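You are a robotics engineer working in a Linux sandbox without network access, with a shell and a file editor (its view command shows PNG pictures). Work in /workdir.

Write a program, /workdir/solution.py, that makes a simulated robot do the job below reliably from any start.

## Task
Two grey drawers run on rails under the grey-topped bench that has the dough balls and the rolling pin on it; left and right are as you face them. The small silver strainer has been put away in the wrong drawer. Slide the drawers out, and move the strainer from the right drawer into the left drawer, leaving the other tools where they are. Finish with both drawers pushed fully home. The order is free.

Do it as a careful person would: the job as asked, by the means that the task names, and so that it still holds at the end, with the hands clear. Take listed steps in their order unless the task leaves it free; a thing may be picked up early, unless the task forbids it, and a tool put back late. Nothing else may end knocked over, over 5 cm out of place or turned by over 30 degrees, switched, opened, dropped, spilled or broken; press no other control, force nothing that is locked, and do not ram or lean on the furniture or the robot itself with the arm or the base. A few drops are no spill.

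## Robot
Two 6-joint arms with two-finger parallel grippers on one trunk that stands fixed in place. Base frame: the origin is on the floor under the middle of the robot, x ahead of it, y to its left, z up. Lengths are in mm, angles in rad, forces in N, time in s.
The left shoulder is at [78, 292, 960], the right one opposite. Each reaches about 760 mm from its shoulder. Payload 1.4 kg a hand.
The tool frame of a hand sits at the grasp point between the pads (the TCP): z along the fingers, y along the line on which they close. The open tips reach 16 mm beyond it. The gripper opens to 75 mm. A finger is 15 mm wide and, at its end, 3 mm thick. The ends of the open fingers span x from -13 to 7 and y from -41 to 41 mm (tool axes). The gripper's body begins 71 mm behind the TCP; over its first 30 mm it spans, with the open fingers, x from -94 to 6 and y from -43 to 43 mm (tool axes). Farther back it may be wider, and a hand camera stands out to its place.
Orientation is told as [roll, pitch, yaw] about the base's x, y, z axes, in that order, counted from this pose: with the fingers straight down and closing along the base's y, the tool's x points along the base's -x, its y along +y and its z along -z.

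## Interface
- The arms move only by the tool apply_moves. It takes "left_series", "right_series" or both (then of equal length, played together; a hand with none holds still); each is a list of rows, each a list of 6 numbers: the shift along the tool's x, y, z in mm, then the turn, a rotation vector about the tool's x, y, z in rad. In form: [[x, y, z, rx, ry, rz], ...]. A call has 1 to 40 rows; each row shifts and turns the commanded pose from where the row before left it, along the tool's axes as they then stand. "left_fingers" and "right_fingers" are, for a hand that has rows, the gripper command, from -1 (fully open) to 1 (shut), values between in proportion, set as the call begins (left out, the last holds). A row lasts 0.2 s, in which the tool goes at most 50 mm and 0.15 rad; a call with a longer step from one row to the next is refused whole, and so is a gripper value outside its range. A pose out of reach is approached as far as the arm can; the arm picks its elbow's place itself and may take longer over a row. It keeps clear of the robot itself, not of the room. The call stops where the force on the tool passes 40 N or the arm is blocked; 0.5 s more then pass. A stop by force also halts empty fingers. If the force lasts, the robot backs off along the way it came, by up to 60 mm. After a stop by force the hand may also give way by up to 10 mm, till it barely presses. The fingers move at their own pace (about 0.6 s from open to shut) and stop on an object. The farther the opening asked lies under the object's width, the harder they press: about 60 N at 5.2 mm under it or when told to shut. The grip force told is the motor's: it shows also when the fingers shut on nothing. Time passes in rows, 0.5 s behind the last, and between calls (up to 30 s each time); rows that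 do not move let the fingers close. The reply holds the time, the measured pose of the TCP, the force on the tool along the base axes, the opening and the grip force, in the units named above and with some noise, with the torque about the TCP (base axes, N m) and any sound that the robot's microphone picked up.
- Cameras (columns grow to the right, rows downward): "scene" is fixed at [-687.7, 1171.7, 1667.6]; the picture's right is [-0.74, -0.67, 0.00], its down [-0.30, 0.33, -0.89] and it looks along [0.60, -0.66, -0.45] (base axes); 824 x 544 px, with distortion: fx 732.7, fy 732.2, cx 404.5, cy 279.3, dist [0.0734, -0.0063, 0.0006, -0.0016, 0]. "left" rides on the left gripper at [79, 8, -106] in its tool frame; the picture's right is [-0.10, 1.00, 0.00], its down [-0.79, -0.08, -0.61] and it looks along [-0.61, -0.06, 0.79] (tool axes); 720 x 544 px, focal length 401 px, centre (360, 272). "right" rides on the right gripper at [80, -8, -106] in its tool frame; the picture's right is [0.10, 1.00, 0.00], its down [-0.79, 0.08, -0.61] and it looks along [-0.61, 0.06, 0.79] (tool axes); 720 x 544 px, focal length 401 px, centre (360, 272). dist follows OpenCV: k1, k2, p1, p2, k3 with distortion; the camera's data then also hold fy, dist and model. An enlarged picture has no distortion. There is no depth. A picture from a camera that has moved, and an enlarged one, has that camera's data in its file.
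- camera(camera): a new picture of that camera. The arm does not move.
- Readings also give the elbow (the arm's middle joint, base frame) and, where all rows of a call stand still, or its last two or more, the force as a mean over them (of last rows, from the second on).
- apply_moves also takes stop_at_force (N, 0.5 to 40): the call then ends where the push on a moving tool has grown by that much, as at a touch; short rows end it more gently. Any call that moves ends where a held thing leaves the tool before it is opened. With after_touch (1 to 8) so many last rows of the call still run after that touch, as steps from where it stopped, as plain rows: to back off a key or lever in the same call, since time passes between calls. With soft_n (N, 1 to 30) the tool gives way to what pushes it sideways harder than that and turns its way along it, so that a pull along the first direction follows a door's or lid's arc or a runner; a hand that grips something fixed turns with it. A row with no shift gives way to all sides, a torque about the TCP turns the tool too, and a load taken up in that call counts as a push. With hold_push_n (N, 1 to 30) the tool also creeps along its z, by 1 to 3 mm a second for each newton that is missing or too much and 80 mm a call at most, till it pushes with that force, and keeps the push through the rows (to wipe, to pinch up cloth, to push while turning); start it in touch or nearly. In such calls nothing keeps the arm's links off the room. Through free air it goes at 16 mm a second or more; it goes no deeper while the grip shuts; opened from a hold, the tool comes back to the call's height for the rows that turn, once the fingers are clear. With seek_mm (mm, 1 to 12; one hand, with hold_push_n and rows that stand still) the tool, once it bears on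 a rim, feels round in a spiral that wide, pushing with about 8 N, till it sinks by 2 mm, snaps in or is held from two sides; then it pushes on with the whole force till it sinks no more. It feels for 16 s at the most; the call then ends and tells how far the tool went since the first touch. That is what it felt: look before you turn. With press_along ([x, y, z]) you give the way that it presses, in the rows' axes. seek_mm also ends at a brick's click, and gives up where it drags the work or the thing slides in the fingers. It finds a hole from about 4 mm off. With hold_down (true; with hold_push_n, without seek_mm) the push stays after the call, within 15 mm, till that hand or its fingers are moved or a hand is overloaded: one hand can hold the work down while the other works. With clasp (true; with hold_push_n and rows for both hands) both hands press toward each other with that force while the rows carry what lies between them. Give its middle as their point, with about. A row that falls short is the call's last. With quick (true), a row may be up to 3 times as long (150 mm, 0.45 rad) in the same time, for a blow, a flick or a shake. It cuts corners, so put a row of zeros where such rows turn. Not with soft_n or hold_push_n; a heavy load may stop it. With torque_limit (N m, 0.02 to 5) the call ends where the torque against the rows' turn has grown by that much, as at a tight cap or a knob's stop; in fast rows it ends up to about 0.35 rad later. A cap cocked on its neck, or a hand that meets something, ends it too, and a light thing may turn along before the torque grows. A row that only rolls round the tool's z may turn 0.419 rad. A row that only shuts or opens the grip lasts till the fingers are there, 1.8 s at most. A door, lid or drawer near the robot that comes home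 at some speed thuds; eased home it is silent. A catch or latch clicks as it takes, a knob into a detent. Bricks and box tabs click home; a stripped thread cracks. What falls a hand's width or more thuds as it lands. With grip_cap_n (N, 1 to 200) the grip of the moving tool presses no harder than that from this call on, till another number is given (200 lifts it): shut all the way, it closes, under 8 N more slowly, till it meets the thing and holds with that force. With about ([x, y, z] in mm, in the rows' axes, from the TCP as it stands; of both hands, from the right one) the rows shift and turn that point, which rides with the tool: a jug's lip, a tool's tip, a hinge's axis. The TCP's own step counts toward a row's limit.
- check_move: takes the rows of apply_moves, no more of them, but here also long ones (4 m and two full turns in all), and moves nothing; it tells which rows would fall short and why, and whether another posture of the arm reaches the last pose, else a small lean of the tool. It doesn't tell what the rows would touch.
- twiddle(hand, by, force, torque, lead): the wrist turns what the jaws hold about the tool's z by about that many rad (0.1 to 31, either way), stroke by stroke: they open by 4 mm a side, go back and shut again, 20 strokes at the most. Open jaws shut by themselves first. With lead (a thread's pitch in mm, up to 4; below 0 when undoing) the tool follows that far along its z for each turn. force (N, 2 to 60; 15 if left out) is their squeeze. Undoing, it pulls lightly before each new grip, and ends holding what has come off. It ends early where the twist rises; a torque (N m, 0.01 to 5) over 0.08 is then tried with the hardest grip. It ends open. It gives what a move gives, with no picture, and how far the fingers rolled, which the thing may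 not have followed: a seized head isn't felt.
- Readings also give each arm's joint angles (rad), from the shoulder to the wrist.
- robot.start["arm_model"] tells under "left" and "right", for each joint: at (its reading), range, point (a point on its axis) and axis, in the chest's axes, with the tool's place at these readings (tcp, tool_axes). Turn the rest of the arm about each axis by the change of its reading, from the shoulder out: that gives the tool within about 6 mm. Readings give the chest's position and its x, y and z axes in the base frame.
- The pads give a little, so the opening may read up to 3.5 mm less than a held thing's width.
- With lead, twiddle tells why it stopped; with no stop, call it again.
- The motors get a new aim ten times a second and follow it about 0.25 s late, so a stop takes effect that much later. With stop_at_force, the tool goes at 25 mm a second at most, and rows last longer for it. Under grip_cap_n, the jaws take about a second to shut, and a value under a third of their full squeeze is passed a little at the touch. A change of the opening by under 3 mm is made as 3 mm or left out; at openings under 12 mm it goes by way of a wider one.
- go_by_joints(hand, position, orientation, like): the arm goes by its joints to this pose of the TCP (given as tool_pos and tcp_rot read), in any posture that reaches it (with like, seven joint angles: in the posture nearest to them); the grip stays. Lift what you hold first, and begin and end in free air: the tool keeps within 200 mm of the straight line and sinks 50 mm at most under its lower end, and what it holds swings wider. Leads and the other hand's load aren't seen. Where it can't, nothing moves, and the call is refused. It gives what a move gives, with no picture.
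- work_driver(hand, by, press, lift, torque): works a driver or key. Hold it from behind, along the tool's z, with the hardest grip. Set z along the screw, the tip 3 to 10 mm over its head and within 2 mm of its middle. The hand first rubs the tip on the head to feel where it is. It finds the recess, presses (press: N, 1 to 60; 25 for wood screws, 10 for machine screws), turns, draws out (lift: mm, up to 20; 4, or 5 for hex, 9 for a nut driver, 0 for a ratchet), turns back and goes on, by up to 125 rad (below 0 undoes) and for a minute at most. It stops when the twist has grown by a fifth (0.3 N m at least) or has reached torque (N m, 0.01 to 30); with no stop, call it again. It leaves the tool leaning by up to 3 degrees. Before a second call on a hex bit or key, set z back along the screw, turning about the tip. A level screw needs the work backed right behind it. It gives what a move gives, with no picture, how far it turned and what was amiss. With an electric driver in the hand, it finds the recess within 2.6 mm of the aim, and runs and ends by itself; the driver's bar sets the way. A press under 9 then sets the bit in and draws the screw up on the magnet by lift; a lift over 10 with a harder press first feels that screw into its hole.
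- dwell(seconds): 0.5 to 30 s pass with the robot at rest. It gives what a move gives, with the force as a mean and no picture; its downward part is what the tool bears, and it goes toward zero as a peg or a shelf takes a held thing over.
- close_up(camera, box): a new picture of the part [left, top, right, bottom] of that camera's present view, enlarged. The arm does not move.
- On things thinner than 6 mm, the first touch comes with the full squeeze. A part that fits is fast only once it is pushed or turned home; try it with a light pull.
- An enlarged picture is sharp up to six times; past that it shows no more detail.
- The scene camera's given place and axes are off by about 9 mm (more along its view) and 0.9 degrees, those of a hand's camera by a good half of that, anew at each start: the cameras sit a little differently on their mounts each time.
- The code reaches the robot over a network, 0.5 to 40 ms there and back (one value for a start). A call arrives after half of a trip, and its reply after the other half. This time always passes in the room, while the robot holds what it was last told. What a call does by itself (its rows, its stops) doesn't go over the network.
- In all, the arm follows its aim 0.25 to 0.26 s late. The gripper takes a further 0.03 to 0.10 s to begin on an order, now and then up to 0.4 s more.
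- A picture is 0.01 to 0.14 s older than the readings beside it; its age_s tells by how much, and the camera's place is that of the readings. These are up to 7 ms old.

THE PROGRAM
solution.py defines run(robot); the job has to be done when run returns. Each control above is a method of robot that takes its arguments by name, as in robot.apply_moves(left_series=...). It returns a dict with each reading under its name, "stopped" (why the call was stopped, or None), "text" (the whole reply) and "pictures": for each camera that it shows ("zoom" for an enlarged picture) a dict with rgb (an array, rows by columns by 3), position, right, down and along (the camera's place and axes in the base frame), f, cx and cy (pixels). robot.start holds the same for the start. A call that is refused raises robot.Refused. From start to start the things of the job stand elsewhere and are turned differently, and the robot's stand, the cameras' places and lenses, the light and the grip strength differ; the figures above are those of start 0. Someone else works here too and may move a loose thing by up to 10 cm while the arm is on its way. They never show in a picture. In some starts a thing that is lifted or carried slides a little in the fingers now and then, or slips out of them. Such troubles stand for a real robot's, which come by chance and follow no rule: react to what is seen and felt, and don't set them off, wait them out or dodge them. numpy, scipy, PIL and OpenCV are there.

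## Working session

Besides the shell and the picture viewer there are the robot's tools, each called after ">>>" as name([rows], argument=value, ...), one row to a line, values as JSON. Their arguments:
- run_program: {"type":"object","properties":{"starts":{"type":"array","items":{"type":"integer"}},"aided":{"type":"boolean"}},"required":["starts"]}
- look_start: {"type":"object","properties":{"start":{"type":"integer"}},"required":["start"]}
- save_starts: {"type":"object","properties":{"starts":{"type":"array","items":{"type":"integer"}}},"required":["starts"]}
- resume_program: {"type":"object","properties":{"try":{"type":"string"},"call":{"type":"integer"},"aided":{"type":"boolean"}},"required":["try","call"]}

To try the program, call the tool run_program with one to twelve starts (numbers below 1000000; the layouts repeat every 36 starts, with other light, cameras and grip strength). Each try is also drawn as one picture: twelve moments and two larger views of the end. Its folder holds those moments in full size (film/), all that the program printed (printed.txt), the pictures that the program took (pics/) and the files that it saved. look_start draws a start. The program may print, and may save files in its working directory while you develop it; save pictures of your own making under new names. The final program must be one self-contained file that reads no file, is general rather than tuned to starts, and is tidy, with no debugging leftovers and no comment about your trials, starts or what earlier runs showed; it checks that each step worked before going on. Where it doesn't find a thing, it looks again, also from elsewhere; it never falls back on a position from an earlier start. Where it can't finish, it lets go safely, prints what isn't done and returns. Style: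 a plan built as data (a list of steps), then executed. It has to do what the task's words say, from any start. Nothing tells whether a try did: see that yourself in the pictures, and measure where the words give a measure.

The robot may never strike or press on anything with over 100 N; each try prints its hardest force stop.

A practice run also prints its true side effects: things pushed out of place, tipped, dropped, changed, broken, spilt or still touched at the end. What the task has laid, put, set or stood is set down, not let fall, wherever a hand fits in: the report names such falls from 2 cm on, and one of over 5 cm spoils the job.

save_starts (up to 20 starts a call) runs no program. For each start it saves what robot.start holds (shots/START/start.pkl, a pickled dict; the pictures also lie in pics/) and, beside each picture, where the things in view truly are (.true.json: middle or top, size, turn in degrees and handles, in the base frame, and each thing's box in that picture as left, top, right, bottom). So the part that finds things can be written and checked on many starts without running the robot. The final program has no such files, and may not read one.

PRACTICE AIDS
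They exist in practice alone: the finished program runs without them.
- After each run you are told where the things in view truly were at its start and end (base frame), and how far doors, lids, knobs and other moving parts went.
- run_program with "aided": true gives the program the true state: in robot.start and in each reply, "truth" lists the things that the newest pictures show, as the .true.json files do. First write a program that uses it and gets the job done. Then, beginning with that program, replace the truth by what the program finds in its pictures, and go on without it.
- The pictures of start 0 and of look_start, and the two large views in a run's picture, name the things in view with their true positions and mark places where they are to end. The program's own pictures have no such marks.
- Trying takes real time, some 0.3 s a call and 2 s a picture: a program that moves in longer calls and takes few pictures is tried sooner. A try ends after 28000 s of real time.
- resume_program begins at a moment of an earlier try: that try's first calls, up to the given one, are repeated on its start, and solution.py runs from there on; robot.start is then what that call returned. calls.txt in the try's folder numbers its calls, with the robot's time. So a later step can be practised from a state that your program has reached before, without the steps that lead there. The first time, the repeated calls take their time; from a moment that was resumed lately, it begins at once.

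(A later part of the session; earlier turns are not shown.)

```bash
cd /workdir/dev && cat f_plan.py
```

```text
# ---------------------------------------------------------------------------------------------
# Planning. A pose's risk is near zero where there is reach and room to spare, and about one
# where either runs out.
# ---------------------------------------------------------------------------------------------

PLATFORM = np.array([(-80, -430, 800), (160, 430, 865)])
PARKED_LEFT_ARM = np.array([(0, 330, 980), (340, 520, 1300)])


def gripper_spheres(opening):
    """The gripper, its camera and the wrist's last motor as spheres in the tool frame."""
    finger = np.array([(0, 1.5, 13, 3), (-4, 4, -2, 6), (-24, 4, -10, 6), (-2, 7, -22, 9),
                       (-45, 6, -30, 8), (-5, 11, -48, 13), (-45, 11, -52, 13), (-88, 10, -54, 12)])
    finger[:, 1] += opening / 2
    body = [(x, y, -76, 19) for x in (-8, -44, -80) for y in (-32, 32)]
    wrist = [(-44, 0, z, 36) for z in (-105, -135, -165)]
    return np.r_[finger, finger * (1, -1, 1, 1), body, wrist, [(87, 0, -126, 24), (30, 0, -126, 14)]]


def arm_shape(hand, readings):
    """For tool poses in the base frame: the least margin of any joint to its limit (rad, or
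    100 mm of stretch), and the centres and radii of spheres round the wrist and forearm."""
    tool_x, tool_z = readings[..., :3, 0], readings[..., :3, 2]
    wrist = readings[..., :3, 3] - 166.2 * tool_z - 44.4 * tool_x
    base = np.array([60.0, 300 * SIDE[hand], 960])
    out = unit((wrist - base) * (1, 1, 0))
    pitch = np.arctan2((tool_z * out).sum(-1), tool_z[..., 2]) % (2 * np.pi)
    sine, cosine = np.sin(pitch)[..., None], np.cos(pitch)[..., None]
    wrist_axis, forearm_end = sine * EZ - cosine * out, wrist - 74 * (sine * out + cosine * EZ)
    upper, lower, shoulder = 264.0, 252.3, base + 20 * out
    line = forearm_end - shoulder
    stretch = np.linalg.norm(line, axis=-1)
    bend = np.arccos(np.clip((stretch ** 2 - upper ** 2 - lower ** 2) / (2 * upper * lower), -1, 1))
    lean = (np.arctan2((line * out).sum(-1), line[..., 2])
            - np.arctan2(lower * np.sin(bend), upper + lower * np.cos(bend)))
    wrist_yaw = np.arcsin(np.clip((tool_z * np.cross(EZ, out)).sum(-1), -1, 1))
    wrist_roll = np.arccos(np.clip(-(tool_x * wrist_axis).sum(-1), -1, 1))
    margin = np.min([(upper + lower - stretch) / 100, 2.81 - bend, lean + 1.2,
                     1.53 - np.abs(pitch - lean - bend - 0.24), 1.3 - np.abs(wrist_yaw),
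                     2.05 - wrist_roll], axis=0)
    elbow = shoulder + upper * (np.sin(lean)[..., None] * out + np.cos(lean)[..., None] * EZ)
    centres = np.stack([wrist + 68 * wrist_axis, forearm_end, 0.7 * forearm_end + 0.3 * elbow], -2)
    return margin, centres, np.array([50.0, 48.0, 45.0])


def box_gap(points, boxes):
    gap = np.inf
    for low, high in boxes:
        beyond = np.maximum(low - points, points - high)
        outside = np.linalg.norm(np.maximum(beyond, 0), axis=-1)
        gap = np.minimum(gap, outside + np.minimum(beyond.max(-1), 0))
    return gap


def risk_of(spare, scale):
    return np.exp(np.minimum(-spare / scale, 5))


def reach_risk(arm, poses):
    return risk_of(arm_shape(arm.hand, arm.as_read(poses))[0] - 0.08, 0.07)


def mishap_risk(arm, poses):
    """Some risk for each earlier mishap in much the same pose."""
    scales = np.c_[np.full((4, 3), 0.5), np.full(4, 70.0)]
    return sum(0.5 * np.exp(-(((poses - mishap) / scales) ** 2).sum((-1, -2))) for mishap in arm.mishaps)


def clutter_risk(points, radii, clutter):
    gaps = [(things.gap(points) - radii).min(-1) for things in clutter]
    return 0.7 * risk_of(np.min(gaps, axis=0), 8) if gaps else 0.0


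def hand_risk(arm, poses, opening, slides, clutter=()):
    """The risk that the arm can't take each of these poses, or touches something in it."""
    risk = reach_risk(arm, poses)
    near = risk < 10
    readings, spheres = arm.as_read(poses[near]), gripper_spheres(opening)
    _, arm_centres, arm_radii = arm_shape(arm.hand, readings)
    hand = place(poses[near], spheres[:, :3])
    centres = np.concatenate([hand, place(np.linalg.inv(arm.bench), arm_centres)], -2)
    other_arm = np.sort(PARKED_LEFT_ARM * (1, -SIDE[arm.hand], 1), axis=0)
    gap = np.minimum(box_gap(centres, room_boxes(slides)),
                     box_gap(place(arm.bench, centres), [PLATFORM, other_arm]))
    hand_gap, arm_gap = np.split(gap - np.r_[spheres[:, 3], arm_radii], [len(spheres)], -1)
    risk[near] += (risk_of(hand_gap.min(-1) - 2, 5) + risk_of(arm_gap.min(-1) - 10, 5)
                   + clutter_risk(hand, spheres[:, 3], clutter))
    return risk + mishap_risk(arm, poses)


def strainer_risk(poses, slides, clutter):
    """The risk that the strainer touches anything but a drawer's floor in each of these poses."""
    centres, radii = place(poses, STRAINER_SPHERES[:, :3]), STRAINER_SPHERES[:, 3]
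    walls = [box for box in room_boxes(slides) if box[1, 2] > FLOOR_Z]
    return risk_of((box_gap(centres, walls) - radii).min(-1) - 4, 6) + clutter_risk(centres, radii, clutter)


def plan_travel(arm, goal, slides):
    """A way for the empty hand from where it is to a pose, the shortest of the safest."""
    start, opening = arm.pose, arm.read("opening")
    home = arm.as_true(home_reading(arm.hand))

    def above(end):
        return [shifted(end, (-back, 0, max(height - end[2, 3], 0)))
                for back, height in grid((0, 50), (0, 870, 950))]

    routes = [[first, *middle, last, goal]
              for first in above(start) for last in above(goal) for middle in ([], [home])]

    def cost(route):
        poses = np.array(through([start, *route], 20))
        risks = hand_risk(arm, poses, opening, slides)
        wide = hand_risk(arm, shifted(poses, -12 * EZ), opening + 20, slides)
        return risks.max() + 0.02 * np.minimum(wide, 2).sum() + 0.003 * len(poses)
    return min(routes, key=cost)


def home_reading(hand, yaw=0.0, side=250.0):
    return pose(about(EZ, yaw) @ about(EY, -25) @ FINGERS_DOWN, (330, side * SIDE[hand], 980))


def park_reading(hand):
    return pose(FINGERS_DOWN, (270, 430 * SIDE[hand], 1030))


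def plan_view(arm, eye, target, slides):
    """A tool pose in reach whose camera is near the eye and shows the target before the fingers."""
    shifts = grid(span(120, 30), span(180, 30), span(60, 30))
    sight = unit(target - eye - shifts)
    yaws = np.arctan2(sight[:, 1], np.maximum(sight[:, 0], 0.35))[:, None] + np.radians(span(45, 15))
    yaws = turn(yaws.reshape(-1, 1) * EZ).reshape(len(shifts), -1, 3, 3)
    tool_z = np.cos(SIGHT_ANGLE) * sight[:, None] - np.sin(SIGHT_ANGLE) * unit(np.cross(sight[:, None], yaws[..., 1]))
    tool_y = unit(np.cross(yaws[..., 0], tool_z))
    rotations = np.stack([np.cross(tool_y, tool_z), tool_y, tool_z], -1)
    poses = poses_of(rotations, (eye + shifts)[:, None] - rotations @ (80, 0, -106))
    cost = np.linalg.norm(shifts, axis=-1)[:, None] / 300 + np.abs(span(45, 15)) / 200
    cost = cost + 4 * hand_risk(arm, poses, OPEN + 30, slides) + (poses[..., 2, 3] < 900)
    best = np.unravel_index(np.argmin(cost), cost.shape)
    return cost[best], poses[best]


SIGHT_ANGLE = np.radians(24)
BAR_OPENING, BAR_APPROACH = 30.0, 60.0
BAR_GRIPS = grid((90, -90), range(0, 66, 5), range(-40, 41, 10))


def bar_grip(name, slides, grips):
    """The tool's poses on a drawer's handle, for grips given as yaw, tilt and lean in degrees."""
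    rotations = Rotation.from_euler("zxy", grips[..., [0, 2, 1]] * (1, 1, -1), degrees=True)
    return poses_of(rotations.as_matrix() @ FINGERS_DOWN, drawer_origin(name, slides) + BAR_Z * EZ)


def plan_stroke(arms, name, goal, slides):
    """The first of the strokes that best slide a drawer toward its goal, as an arm, a grip and
    the slide it reaches; None if no stroke is worth making."""
    count = int(np.ceil(abs(goal - slides[name]) / 10)) + 1
    stations = np.linspace(slides[name], goal, max(count, 2))
    tilts = np.interp(BAR_GRIPS[:, 1], (20, 35), (10, 5) if goal else (-26, -16))
    give = tilts[:, None] * EY  # the wrist tilts by so many degrees under the drawer's drag
    options = list(itertools.product(arms, BAR_GRIPS))
    on_bar, off_bar = [], []
    for slide in stations:
        moved = {**slides, name: slide}
        grips, strained = [bar_grip(name, moved, BAR_GRIPS + extra) for extra in (0, give)]
        on_bar.append(np.ravel([hand_risk(arm, strained, 12, {**slides, name: 0}) for arm in arms]))
        off_bar.append(np.ravel([np.maximum(hand_risk(arm, grips, 22, moved),
                                            hand_risk(arm, backed(grips, BAR_APPROACH), BAR_OPENING, moved))
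                                 for arm in arms]))
    effort = [0.3 + abs(tilt - 35) / 400 + abs(lean) / 200 + 0.05 * (yaw * SIDE[arm.hand] > 0)
              + 0.2 * (arm.hand != name) for arm, (yaw, tilt, lean) in options]
    cost_from, stroke = np.abs(goal - stations) / 50 + (0 if goal else 20) * (stations > 0), None
    for start in reversed(range(len(stations) - 1)):
        risk = np.max([np.maximum.accumulate(on_bar[start:]), off_bar[start:]], axis=0)
        cost = ((1 if goal else 3) * np.maximum(risk, off_bar[start]) + effort + cost_from[start:, None])[1:]
        end, option = np.unravel_index(np.argmin(cost), cost.shape)
        stroke = (*options[option], stations[start + 1 + end]) if cost.min() < cost_from[start] else None
        cost_from[start] = min(cost.min(), cost_from[start])
    return stroke


@dataclass
class Grasp:
    """The tool's pose in the strainer's frame, and how much this grasp is shunned."""
    tool: np.ndarray
    cost: float
    width: float  # of what the fingers shut on
    play: float  # degrees by which the strainer may spin between them
    sink: float = 0.0  # how much deeper the hand goes if the drawer's floor lets it

    def holds(self, opening):
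        return max(self.width - 25, 1) < opening < self.width + 12

    @property
    def opening(self):
        return min(self.width + 23, OPEN)

    @property
    def release(self):
        return min(self.width + 12, OPEN)


def tilted(yaw, tilt):
    return about(EZ, yaw) @ about(EY, -tilt) @ FINGERS_DOWN


def upright_grasps():
    """Pinches across the handle's wires, and pinches on the rim."""
    for x, yaw, tilt, lean in grid((-56, -74), (0, 180), range(-10, 56, 5), span(24, 8)):
        tool = backed(pose(about(EX, lean) @ tilted(yaw, tilt), (x, 0, 0)), 7)
        cost = abs(tilt - 15) / 500 + (lean / 35) ** 2 + 0.1 * (x < -60)
        yield Grasp(tool, cost, width=14, play=4, sink=6)
    for angle, side, yaw, tilt, lean in grid(range(50, 131, 20), (1, -1), (90, -90), range(-15, 51, 13), (0, 12)):
        tool = backed(pose(about(EY, lean) @ tilted(yaw, tilt), (33, 0, 0)), 4)
        yield Grasp(pose(about(EZ, angle * side)) @ tool, 1.3 + abs(tilt - 10) / 300, width=4, play=15)


def face_down_grasps():
    """Grips round the dome, and pinches across the wires with the fingertips on the floor."""
    for yaw, back, tilt in grid(span(60, 15), (0, 180), range(-10, 41, 10)):
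        tool = backed(pose(tilted(yaw + back, tilt), (0, 0, 10)), 16)
        yield Grasp(OVERTURN @ tool, abs(tilt) / 100, width=62, play=10, sink=8)
    for x, yaw, tilt in grid((-56, -74), (0, 180), range(-10, 31, 5)):
        tool = backed(pose(tilted(yaw, tilt), (x, 0, 8)), 16)
        yield Grasp(OVERTURN @ tool, abs(tilt) / 50, width=14, play=4, sink=16)


CARRY_LIFT = 112.0
REGRASP_COST = 1.0


@dataclass
class Transfer:
    """How an arm takes the strainer elsewhere. Both ways lead from a drawer's floor upward."""
    cost: float
    arm: Arm
    grasp: Grasp
    way_out: list
    carry: list
    way_in: list

    @property
    def landing(self):
        return self.way_in[0] @ np.linalg.inv(self.grasp.tool)


def plan_way_up(arm, grasp, opening, strainer, slides, clutter):
    """The safest way to lift the strainer clear of its drawer, from under the bench if need be."""
    low, lift = strainer @ grasp.tool, CARRY_LIFT - min(max(hover(strainer).min(), 0), 50)
    ways = [[low, shifted(low, rise * EZ), shifted(low, (-back, 0, min(rise + 25, lift))),
             shifted(low, (-back, 0, lift))] for rise in (45, 15) for back in (0, 25, 50, 85, 130)]

    def risk(way):
        poses = np.array(through(way, 14))
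        held = strainer_risk(poses[2:] @ np.linalg.inv(grasp.tool), slides, clutter)
        return hand_risk(arm, poses, opening, slides, clutter).max() + held.max() / 2 + (way[0][0, 3] - way[2][0, 3] - way[2][2, 3] + way[0][2, 3]) / 4000
    return min(((risk(way), way) for way in ways), key=lambda option: option[0])


def plan_carry(arm, grasp, start, end, slides):
    """The safer of the two ways to turn the hand while it crosses from one drawer to the other."""
    yaw = turn_vector(end[:3, :3] @ start[:3, :3].T)[2]
    ways = [[pose(turn(angle / 2 * EZ) @ start[:3, :3], (start[:3, 3] + end[:3, 3]) / 2 - back * EX), end]
            for angle in (yaw, yaw - 2 * np.pi * np.sign(yaw)) for back in (0, 60)]

    def risk(way):
        poses = np.array(through([start, *way], 25))
        held = strainer_risk(poses @ np.linalg.inv(grasp.tool), slides, ())
        return hand_risk(arm, poses, grasp.width, slides).max() + held.max() + len(poses) / 1000
    return min(((risk(way), way) for way in ways), key=lambda option: option[0])


def resting_places(floor, rest, slides, clutter):
    """Diverse poses in which the strainer would lie on this floor with room round it."""
    yaws = turn(np.radians(np.arange(0, 360, 10))[:, None] * EZ)
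    poses = (poses_of(yaws[None], floor[:, None]) @ rest).reshape(-1, 4, 4)
    ends = place(poses, np.array([(-141.0, 0, 0)]))[:, 0]
    middle = (floor.max(0) + floor.min(0)) / 2
    poses = poses[(np.abs(ends[:, 1] - middle[1]) < INSIDE_HALF) & (ends[:, 0] > floor[:, 0].min() - 30)]
    poses = poses[np.argsort(clutter_risk(poses[:, None, :3, 3] - 10 * EZ, 24, clutter))[:len(poses) // 2]]
    order = np.argsort(strainer_risk(poses, slides, clutter))
    kinds = np.c_[poses[order, :2, 3] // 24, poses[order, :2, 0].round(2)]
    return poses[order[np.sort(np.unique(kinds, axis=0, return_index=True)[1])[:700]]]


class Landings:
    """The poses in which the strainer, level or a little tilted, touches down in some resting
    places. Each place may carry a cost for what is still to be done from there."""

    def __init__(self, rests, onward, slides, clutter):
        self.rests, self.slides, self.clutter = rests, slides, clutter
        tilts = grid(span(20, 10), (0, 10), (0,))
        poses = rests[:, None] @ poses_of(turn(np.radians(tilts)), np.zeros(3))
        self.poses = shifted(poses, -hover(poses).min(-1)[..., None] * EZ)
        self.costs = np.reshape(onward, (-1, 1)) + (tilts ** 2).sum(-1) / 2500
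        self.costs_with = cache(self.costs_with)

    def costs_with(self, play):
        """The cost of each pose if the strainer may have spun by so many degrees."""
        spun = [poses_of(about(EZ, spin) @ self.rests[:, :3, :3], self.rests[:, :3, 3])
                for spin in (-play, 0, play)]
        risks = [np.minimum(strainer_risk(poses, self.slides, self.clutter), 4) for poses in spun]
        return self.costs + np.average(risks, 0, (1, 2, 1))[:, None]

    def best(self, arm, grasp):
        """The two best poses for this grasp, each after its own cost and the hand's risk in it."""
        costs, tools = self.costs_with(grasp.play), self.poses @ grasp.tool
        rough = costs + reach_risk(arm, tools) + risk_of(0.45 - np.abs(tools[..., 2, 1]), 0.02)
        spots = np.argsort(rough.min(1))[:250]
        near = spots, rough[spots].argmin(1)
        risks = hand_risk(arm, tools[near], grasp.release, self.slides, self.clutter)
        order = np.argsort(costs[near] + risks)[:2]
        return list(zip(costs[near][order], risks[order], self.poses[near][order]))


def plan_transfer(arms, strainer, grasps, landings):
    """The arm, grasp and landing that take the strainer there with the least risk."""
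    room = landings.slides, landings.clutter
    tools = strainer @ np.array([grasp.tool for grasp in grasps])
    openings = np.array([grasp.opening for grasp in grasps])
    options = []
    for arm in arms:
        picks = np.array([grasp.cost for grasp in grasps])
        for opening in set(openings):
            picks[openings == opening] += hand_risk(arm, tools[openings == opening], opening, *room)
        for index in np.argsort(picks)[:min(260, (picks < picks.min() + 2.5).sum())]:
            options += [(picks[index] + cost + risk, arm, grasps[index], cost, landing)
                        for cost, risk, landing in landings.best(arm, grasps[index])]
    transfers = []
    for _, arm, grasp, cost, landing in sorted(options, key=lambda option: option[0])[:40]:
        out_risk, way_out = plan_way_up(arm, grasp, grasp.opening, strainer, *room)
        in_risk, way_in = plan_way_up(arm, grasp, grasp.release, landing, *room)
        carry_risk, carry = plan_carry(arm, grasp, way_out[-1], way_in[-1], landings.slides)
        cost += grasp.cost + out_risk + in_risk + carry_risk / 2
        transfers.append(Transfer(cost, arm, grasp, way_out, carry, way_in))
    return min(transfers, key=lambda transfer: transfer.cost)


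def plan_next_transfer(arms, strainer, slides, clutter, may_halt):
    """The transfer into the left drawer or, if that is safer, to a place in the right drawer from
    which the strainer can be taken with a better grasp."""
    upright = strainer[2, 2] > 0
    grasps = list(upright_grasps() if upright else face_down_grasps())
    left, right = [resting_places(things.floor_seen, AT_REST if upright else FACE_DOWN, slides, clutter)
                   for things in clutter]
    goals = Landings(left, 0.0, slides, clutter)
    direct = plan_transfer(arms, strainer, grasps, goals)
    if not may_halt or direct.cost < 2 * REGRASP_COST:
        return direct
    onward = [grasp.cost + hand_risk(arm, right @ grasp.tool, grasp.opening, slides, clutter)
              + sum(goals.best(arm, grasp)[0][:2])
              for arm in arms for grasp in grasps[::3] if grasp.cost < 0.5]
    halts = Landings(right, np.min(onward, 0) + REGRASP_COST, slides, clutter)
    return min(direct, plan_transfer(arms, strainer, grasps, halts), key=lambda transfer: transfer.cost)
```

```bash
cd /workdir/dev && cat a_base.py c_bench.py
```

```text
import itertools
import re
from collections.abc import Callable
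from contextlib import suppress
from dataclasses import dataclass, replace
from functools import cache, cached_property

import cv2
import numpy as np
from scipy.ndimage import distance_transform_edt, label, map_coordinates
from scipy.spatial.transform import Rotation

# ---------------------------------------------------------------------------------------------
# Geometry. Poses are 4 x 4 matrices; lengths are in mm.
# ---------------------------------------------------------------------------------------------

EX, EY, EZ = np.eye(3)
FINGERS_DOWN = np.diag([-1.0, 1.0, -1.0])
STRIDE, CREEP = 30.0, 8.0  # mm a row, in the open and close to things


def turn(vector):
    return Rotation.from_rotvec(vector).as_matrix()


def turn_vector(rotation):
    return Rotation.from_matrix(rotation).as_rotvec()


def about(axis, degrees):
    return turn(axis * np.radians(degrees))


def pose(rotation=np.eye(3), position=(0, 0, 0)):
    result = np.eye(4)
    result[:3, :3], result[:3, 3] = rotation, position
    return result


def poses_of(rotations, positions):
    """Many poses, from rotations and positions whose shapes broadcast."""
    shape = np.broadcast_shapes(rotations.shape[:-2], positions.shape[:-1])
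    result = np.tile(np.eye(4), (*shape, 1, 1))
    result[..., :3, :3], result[..., :3, 3] = rotations, positions
    return result


def shifted(poses, shift):
    result = np.array(poses, float)
    result[..., :3, 3] += shift
    return result


def backed(poses, distance):
    """The tool poses drawn back along the fingers."""
    return shifted(poses, -distance * poses[..., :3, 2])


def place(poses, points):
    """Points given in the frame of one or many poses, in the frame of the poses' parent."""
    return points @ np.swapaxes(poses[..., :3, :3], -1, -2) + poses[..., None, :3, 3]


def unit(vectors):
    return vectors / np.maximum(np.linalg.norm(vectors, axis=-1, keepdims=True), 1e-9)


def grid(*axes):
    return np.stack(np.meshgrid(*axes, indexing="ij"), -1).reshape(-1, len(axes)).astype(float)


def span(reach, step):
    return step * np.arange(-round(reach / step), round(reach / step) + 1)


def between(start, end, step):
    """Evenly spaced poses after start, up to and including end."""
    shift = end[:3, 3] - start[:3, 3]
    twist = turn_vector(start[:3, :3].T @ end[:3, :3])
    count = int(np.ceil(max(np.linalg.norm(shift) / step, np.linalg.norm(twist) / 0.1, 1)))
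    return [pose(start[:3, :3] @ turn(twist * share), start[:3, 3] + shift * share)
            for share in np.arange(1, count + 1) / count]


def through(corners, step):
    """Evenly spaced poses from the first corner through all the others."""
    return [corners[0]] + [one for start, end in zip(corners, corners[1:])
                           if not np.allclose(start, end) for one in between(start, end, step)]


def fit_step(rates, misses, weights, doubt, gone=0.0):
    """The least-squares step that undoes the misses, each unknown being held to its guess."""
    weighted = rates * weights[:, None]
    return -np.linalg.solve(weighted.T @ weighted + np.diag(doubt ** -2.0),
                            weighted.T @ (misses * weights) + gone / doubt ** 2)

# ---------------------------------------------------------------------------------------------
# The bench. Its frame lies on the floor midway between the two shut handles, with x into the
# bench and y to the left. A drawer's own frame lies under its handle and slides with it.
# ---------------------------------------------------------------------------------------------

SIDE = {"left": 1, "right": -1}
SHUT = {"left": 0.0, "right": 0.0}
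DRAWER_Y, TRAVEL = 180.0, 320.0
BAR_Z, BAR_RADIUS = 749.0, 6.0
FLOOR_Z, RIM_Z, FRONT_TOP_Z = 696.0, 776.0, 798.0
INSIDE_FRONT, INSIDE_BACK, INSIDE_HALF = 53.0, 450.0, 170.0
SHADE_X = 45.0  # behind this the bench's top shades an open drawer

# Straight edges: start, axis, length, and how far to one side of it a round bar's outline lies.
BENCH_EDGES = [((13, -450, 880), 1, 900, 0), ((17, -450, 847), 1, 900, 0),
               ((38, -450, 807), 1, 900, 0)]
DRAWER_EDGES = [((37, -177, FRONT_TOP_Z), 1, 354, 0), ((51, -177, FRONT_TOP_Z), 1, 354, 0),
                ((37, -177, 687.5), 1, 354, 0),
                *[((37, y, 688), 2, 110, 0) for y in (-177, 177)],
                *[((70, y, RIM_Z), 0, 360, 0) for y in (-170.5, 170.5)],
                *[((0, -60, BAR_Z), 1, 120, side * BAR_RADIUS) for side in (-1, 1)],
                *[((10, y, BAR_Z), 0, 26, side * BAR_RADIUS) for y in (-71, 71) for side in (-1, 1)]]

# Solids, as boxes between two corners.
BENCH_BOXES = [((14, -2000, 847), (900, 2000, 880)), ((38, -2000, 807), (900, 2000, 850)),
               ((70, -2000, 880), (900, 2000, 1010))]
DRAWER_BOXES = [((37, -177, 688), (INSIDE_FRONT, 177, FRONT_TOP_Z)),
                ((INSIDE_FRONT, -170, 688), (INSIDE_BACK, 170, FLOOR_Z)),
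                ((INSIDE_BACK - 2, -173, 688), (INSIDE_BACK + 5, 173, RIM_Z)),
                *[((INSIDE_FRONT, y - 3, 688), (INSIDE_BACK, y + 3, RIM_Z)) for y in (-170, 170)]]


def drawer_origin(name, slides):
    return np.array([-slides[name], DRAWER_Y * SIDE[name], 0.0])


def room_boxes(slides):
    drawers = [np.array(DRAWER_BOXES) + drawer_origin(name, slides) for name in SIDE]
    return np.concatenate([BENCH_BOXES, *drawers])


def in_sight(points, eye, slides):
    """Whether no part of the bench hides each point from the eye."""
    boxes = np.delete(room_boxes(slides), 2, axis=0)
    sight = (points - eye)[..., None, :] + 1e-9
    near, far = (boxes[:, 0] + 2.5 - eye) / sight, (boxes[:, 1] - 2.5 - eye) / sight
    enter, leave = np.minimum(near, far).max(-1), np.maximum(near, far).min(-1)
    return ~((enter < leave) & (enter < 1) & (leave > 0)).any(-1)


def edge_points(eye, slides):
    """Points on the edges in sight, their edge's axis, and their drawer's side or zero."""
    parts = [(BENCH_EDGES, np.zeros(3), 0)]
    parts += [(DRAWER_EDGES, drawer_origin(name, slides), side) for name, side in SIDE.items()]
    rows = []
    for edges, origin, owner in parts:
        for start, axis, length, aside in edges:
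            way = np.eye(3)[axis]
            points = origin + start + np.arange(5, length, 10)[:, None] * way
            points += aside * unit(np.cross(way, points - eye))
            rows.append(np.c_[points, np.tile((axis, owner), (len(points), 1))])
    rows = np.concatenate(rows)
    rows = rows[in_sight(rows[:, :3], eye, slides)]
    return rows[:, :3], rows[:, 3].astype(int), rows[:, 4].astype(int)


def line_planes(view):
    """For each line of a picture, the normal of its plane through the camera, and its length."""
    rays = view.rays(view.lines)
    lengths = np.linalg.norm(view.lines[:, 1] - view.lines[:, 0], axis=-1)
    return unit(np.cross(rays[:, 0], rays[:, 1])), lengths


def square_up(view, guess, yaw_reach):
    """The camera's rotation near a guess in which most lines run along the three axes."""
    normals, lengths = line_planes(view)
    long = np.argsort(-lengths)[:120]
    leans = turn(np.radians(grid(span(9, 1), span(9, 1), (0,))))
    yaws = turn(np.radians(span(yaw_reach, 1))[:, None] * EZ)
    tries = (yaws[:, None] @ leans @ guess).reshape(-1, 3, 3)
    off = np.abs(tries @ normals[long].T).min(1)
    rotation = tries[np.argmax(np.maximum(1 - (off / 0.03) ** 2, 0) @ lengths[long])]
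    for width in (0.015, 0.01, 0.006, 0.004, 0.004):
        turned = normals @ rotation.T
        axes = np.eye(3)[np.abs(turned).argmin(1)]
        off = (turned * axes).sum(-1)
        weight = lengths * np.exp(-0.25 * (off / width) ** 2)
        rotation = turn(fit_step(np.cross(turned, axes), off, weight, np.ones(3))) @ rotation
    return rotation


def edge_scorer(view, rotation, blur):
    """A function that tells how well edge points meet the picture's lines from many places."""
    normals, _ = line_planes(view)
    maps = []
    for axis in range(3):
        blank = np.ones(view.grey.shape, np.uint8)
        lines = view.lines[np.abs(normals @ rotation[axis]) < 0.03]
        cv2.polylines(blank, lines.round().astype(np.int32), False, 0)
        distance = np.minimum(cv2.distanceTransform(blank, cv2.DIST_L2, 3), 100)
        maps.append((np.exp(-0.5 * (distance / blur) ** 2) - 0.45) * view.clear)

    def score(points, axes, eyes):
        return sum(sample(maps[axis], view.pixels(pose(rotation), points[axes == axis] - eyes[:, None])).sum(-1)
                   for axis in range(3))
    return score


@dataclass
class Fix:
    """A camera's pose in the bench frame, the drawers' slides, and how well the edges agree."""
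    camera: np.ndarray
    slides: dict
    met: dict
    share: float

    @property
    def good(self):
        return self.share > 0.5 and sum(self.met.values()) > 40


def fit_edges(view, guess, slides, slide_doubt):
    """Moves the camera from its guessed pose, and slides the drawers, till the edges fit."""
    score = edge_scorer(view, guess[:3, :3], 2.5)
    slides, eye = dict(slides), guess[:3, 3]
    for _ in range(2):
        for name, side in SIDE.items():
            points, axes, owners = edge_points(eye, slides)
            more = span(slide_doubt[name], 2)
            own = (owners == side) & (axes != 0)
            gain = score(points[own], axes[own], eye + more[:, None] * EX) - np.abs(more) / 10
            slides[name] += more[np.argmax(gain)]
        shifts = grid(*[span(10, 2.5)] * 3)
        gain = score(*edge_points(eye, slides)[:2], guess[:3, 3] + shifts)
        eye = guess[:3, 3] + shifts[np.argmax(gain - 0.1 * (shifts ** 2).sum(-1))]

    camera = pose(guess[:3, :3], eye)
    starts, lengths = view.lines[:, 0], line_planes(view)[1]
    ways = unit(view.lines[:, 1] - starts)
    across = ways[:, ::-1] * (1, -1)
    for width in (3, 3, 2, 2, 1.5, 1.5):
        points, axes, owners = edge_points(camera[:3, 3], slides)
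        pixels = view.pixels(camera, points)
        shown = sample(view.clear, pixels) > 0.5
        points, axes, owners, pixels = points[shown], axes[shown], owners[shown], pixels[shown]
        heading = unit(view.pixels(camera, points + np.eye(3)[axes]) - pixels)
        along, off = [((pixels[:, None] - starts) * way).sum(-1) for way in (ways, across)]
        beside = (along > -3) & (along < lengths + 3) & (np.abs(heading @ across.T) < 0.03 + 1.5 / lengths)
        off = np.where(beside, off, 99)
        nearest = np.abs(off).argmin(1)
        off = off[np.arange(len(off)), nearest]
        motions = [-axis for axis in np.eye(3)]
        motions += [-np.cross(axis, points - camera[:3, 3]) / 1000 for axis in np.eye(3)]
        motions += [-EX * (owners == side)[:, None] for side in SIDE.values()]
        rates = np.transpose([((view.pixels(camera, points + motion) - pixels) * across[nearest]).sum(-1)
                              for motion in motions])
        gone = np.r_[camera[:3, 3] - guess[:3, 3], 1000 * turn_vector(camera[:3, :3] @ guess[:3, :3].T), 0, 0]
        doubt = np.r_[4, 4, 4, 2, 2, 2, [min(slide_doubt[name], 3) + 0.01 for name in SIDE]]
        step = fit_step(rates, off, np.exp(-0.25 * (off / width) ** 2) / 3, doubt, gone)
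        camera = pose(turn(step[3:6] / 1000) @ camera[:3, :3], camera[:3, 3] + step[:3])
        slides = {name: slides[name] + more for name, more in zip(SIDE, step[6:])}
    close = np.abs(off) < 2
    met = {name: int((close & (owners == side) & (axes != 0)).sum()) for name, side in SIDE.items()}
    return Fix(camera, slides, {**met, "rest": int(close.sum()) - sum(met.values())},
               close.sum() / max(len(close), 1))


def find_bench(view):
    """Searches a picture for the two shut drawers. Returns the fix and the bench's pose."""
    read = view.tool @ view.mount
    squared = square_up(view, read[:3, :3], 45)
    found = []
    for quarter in (-90, 0, 90):
        rotation = about(EZ, quarter) @ squared
        if rotation[0, 2] < 0.2:
            continue
        height = view.tool[2, 3] + (rotation @ view.mount[:3, :3].T @ view.mount[:3, 3])[2]
        eyes = grid(np.arange(-750, -140, 8), span(800, 10), (height,))
        points, axes, _ = edge_points(np.array([-350, 0, height]), SHUT)
        score = edge_scorer(view, rotation, 5)(points[::2], axes[::2], eyes)
        found.append(fit_edges(view, pose(rotation, eyes[np.argmax(score)]), SHUT, SHUT))
    return max(found, key=lambda fix: fix.share * (fix.met["left"] + fix.met["right"]))
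```

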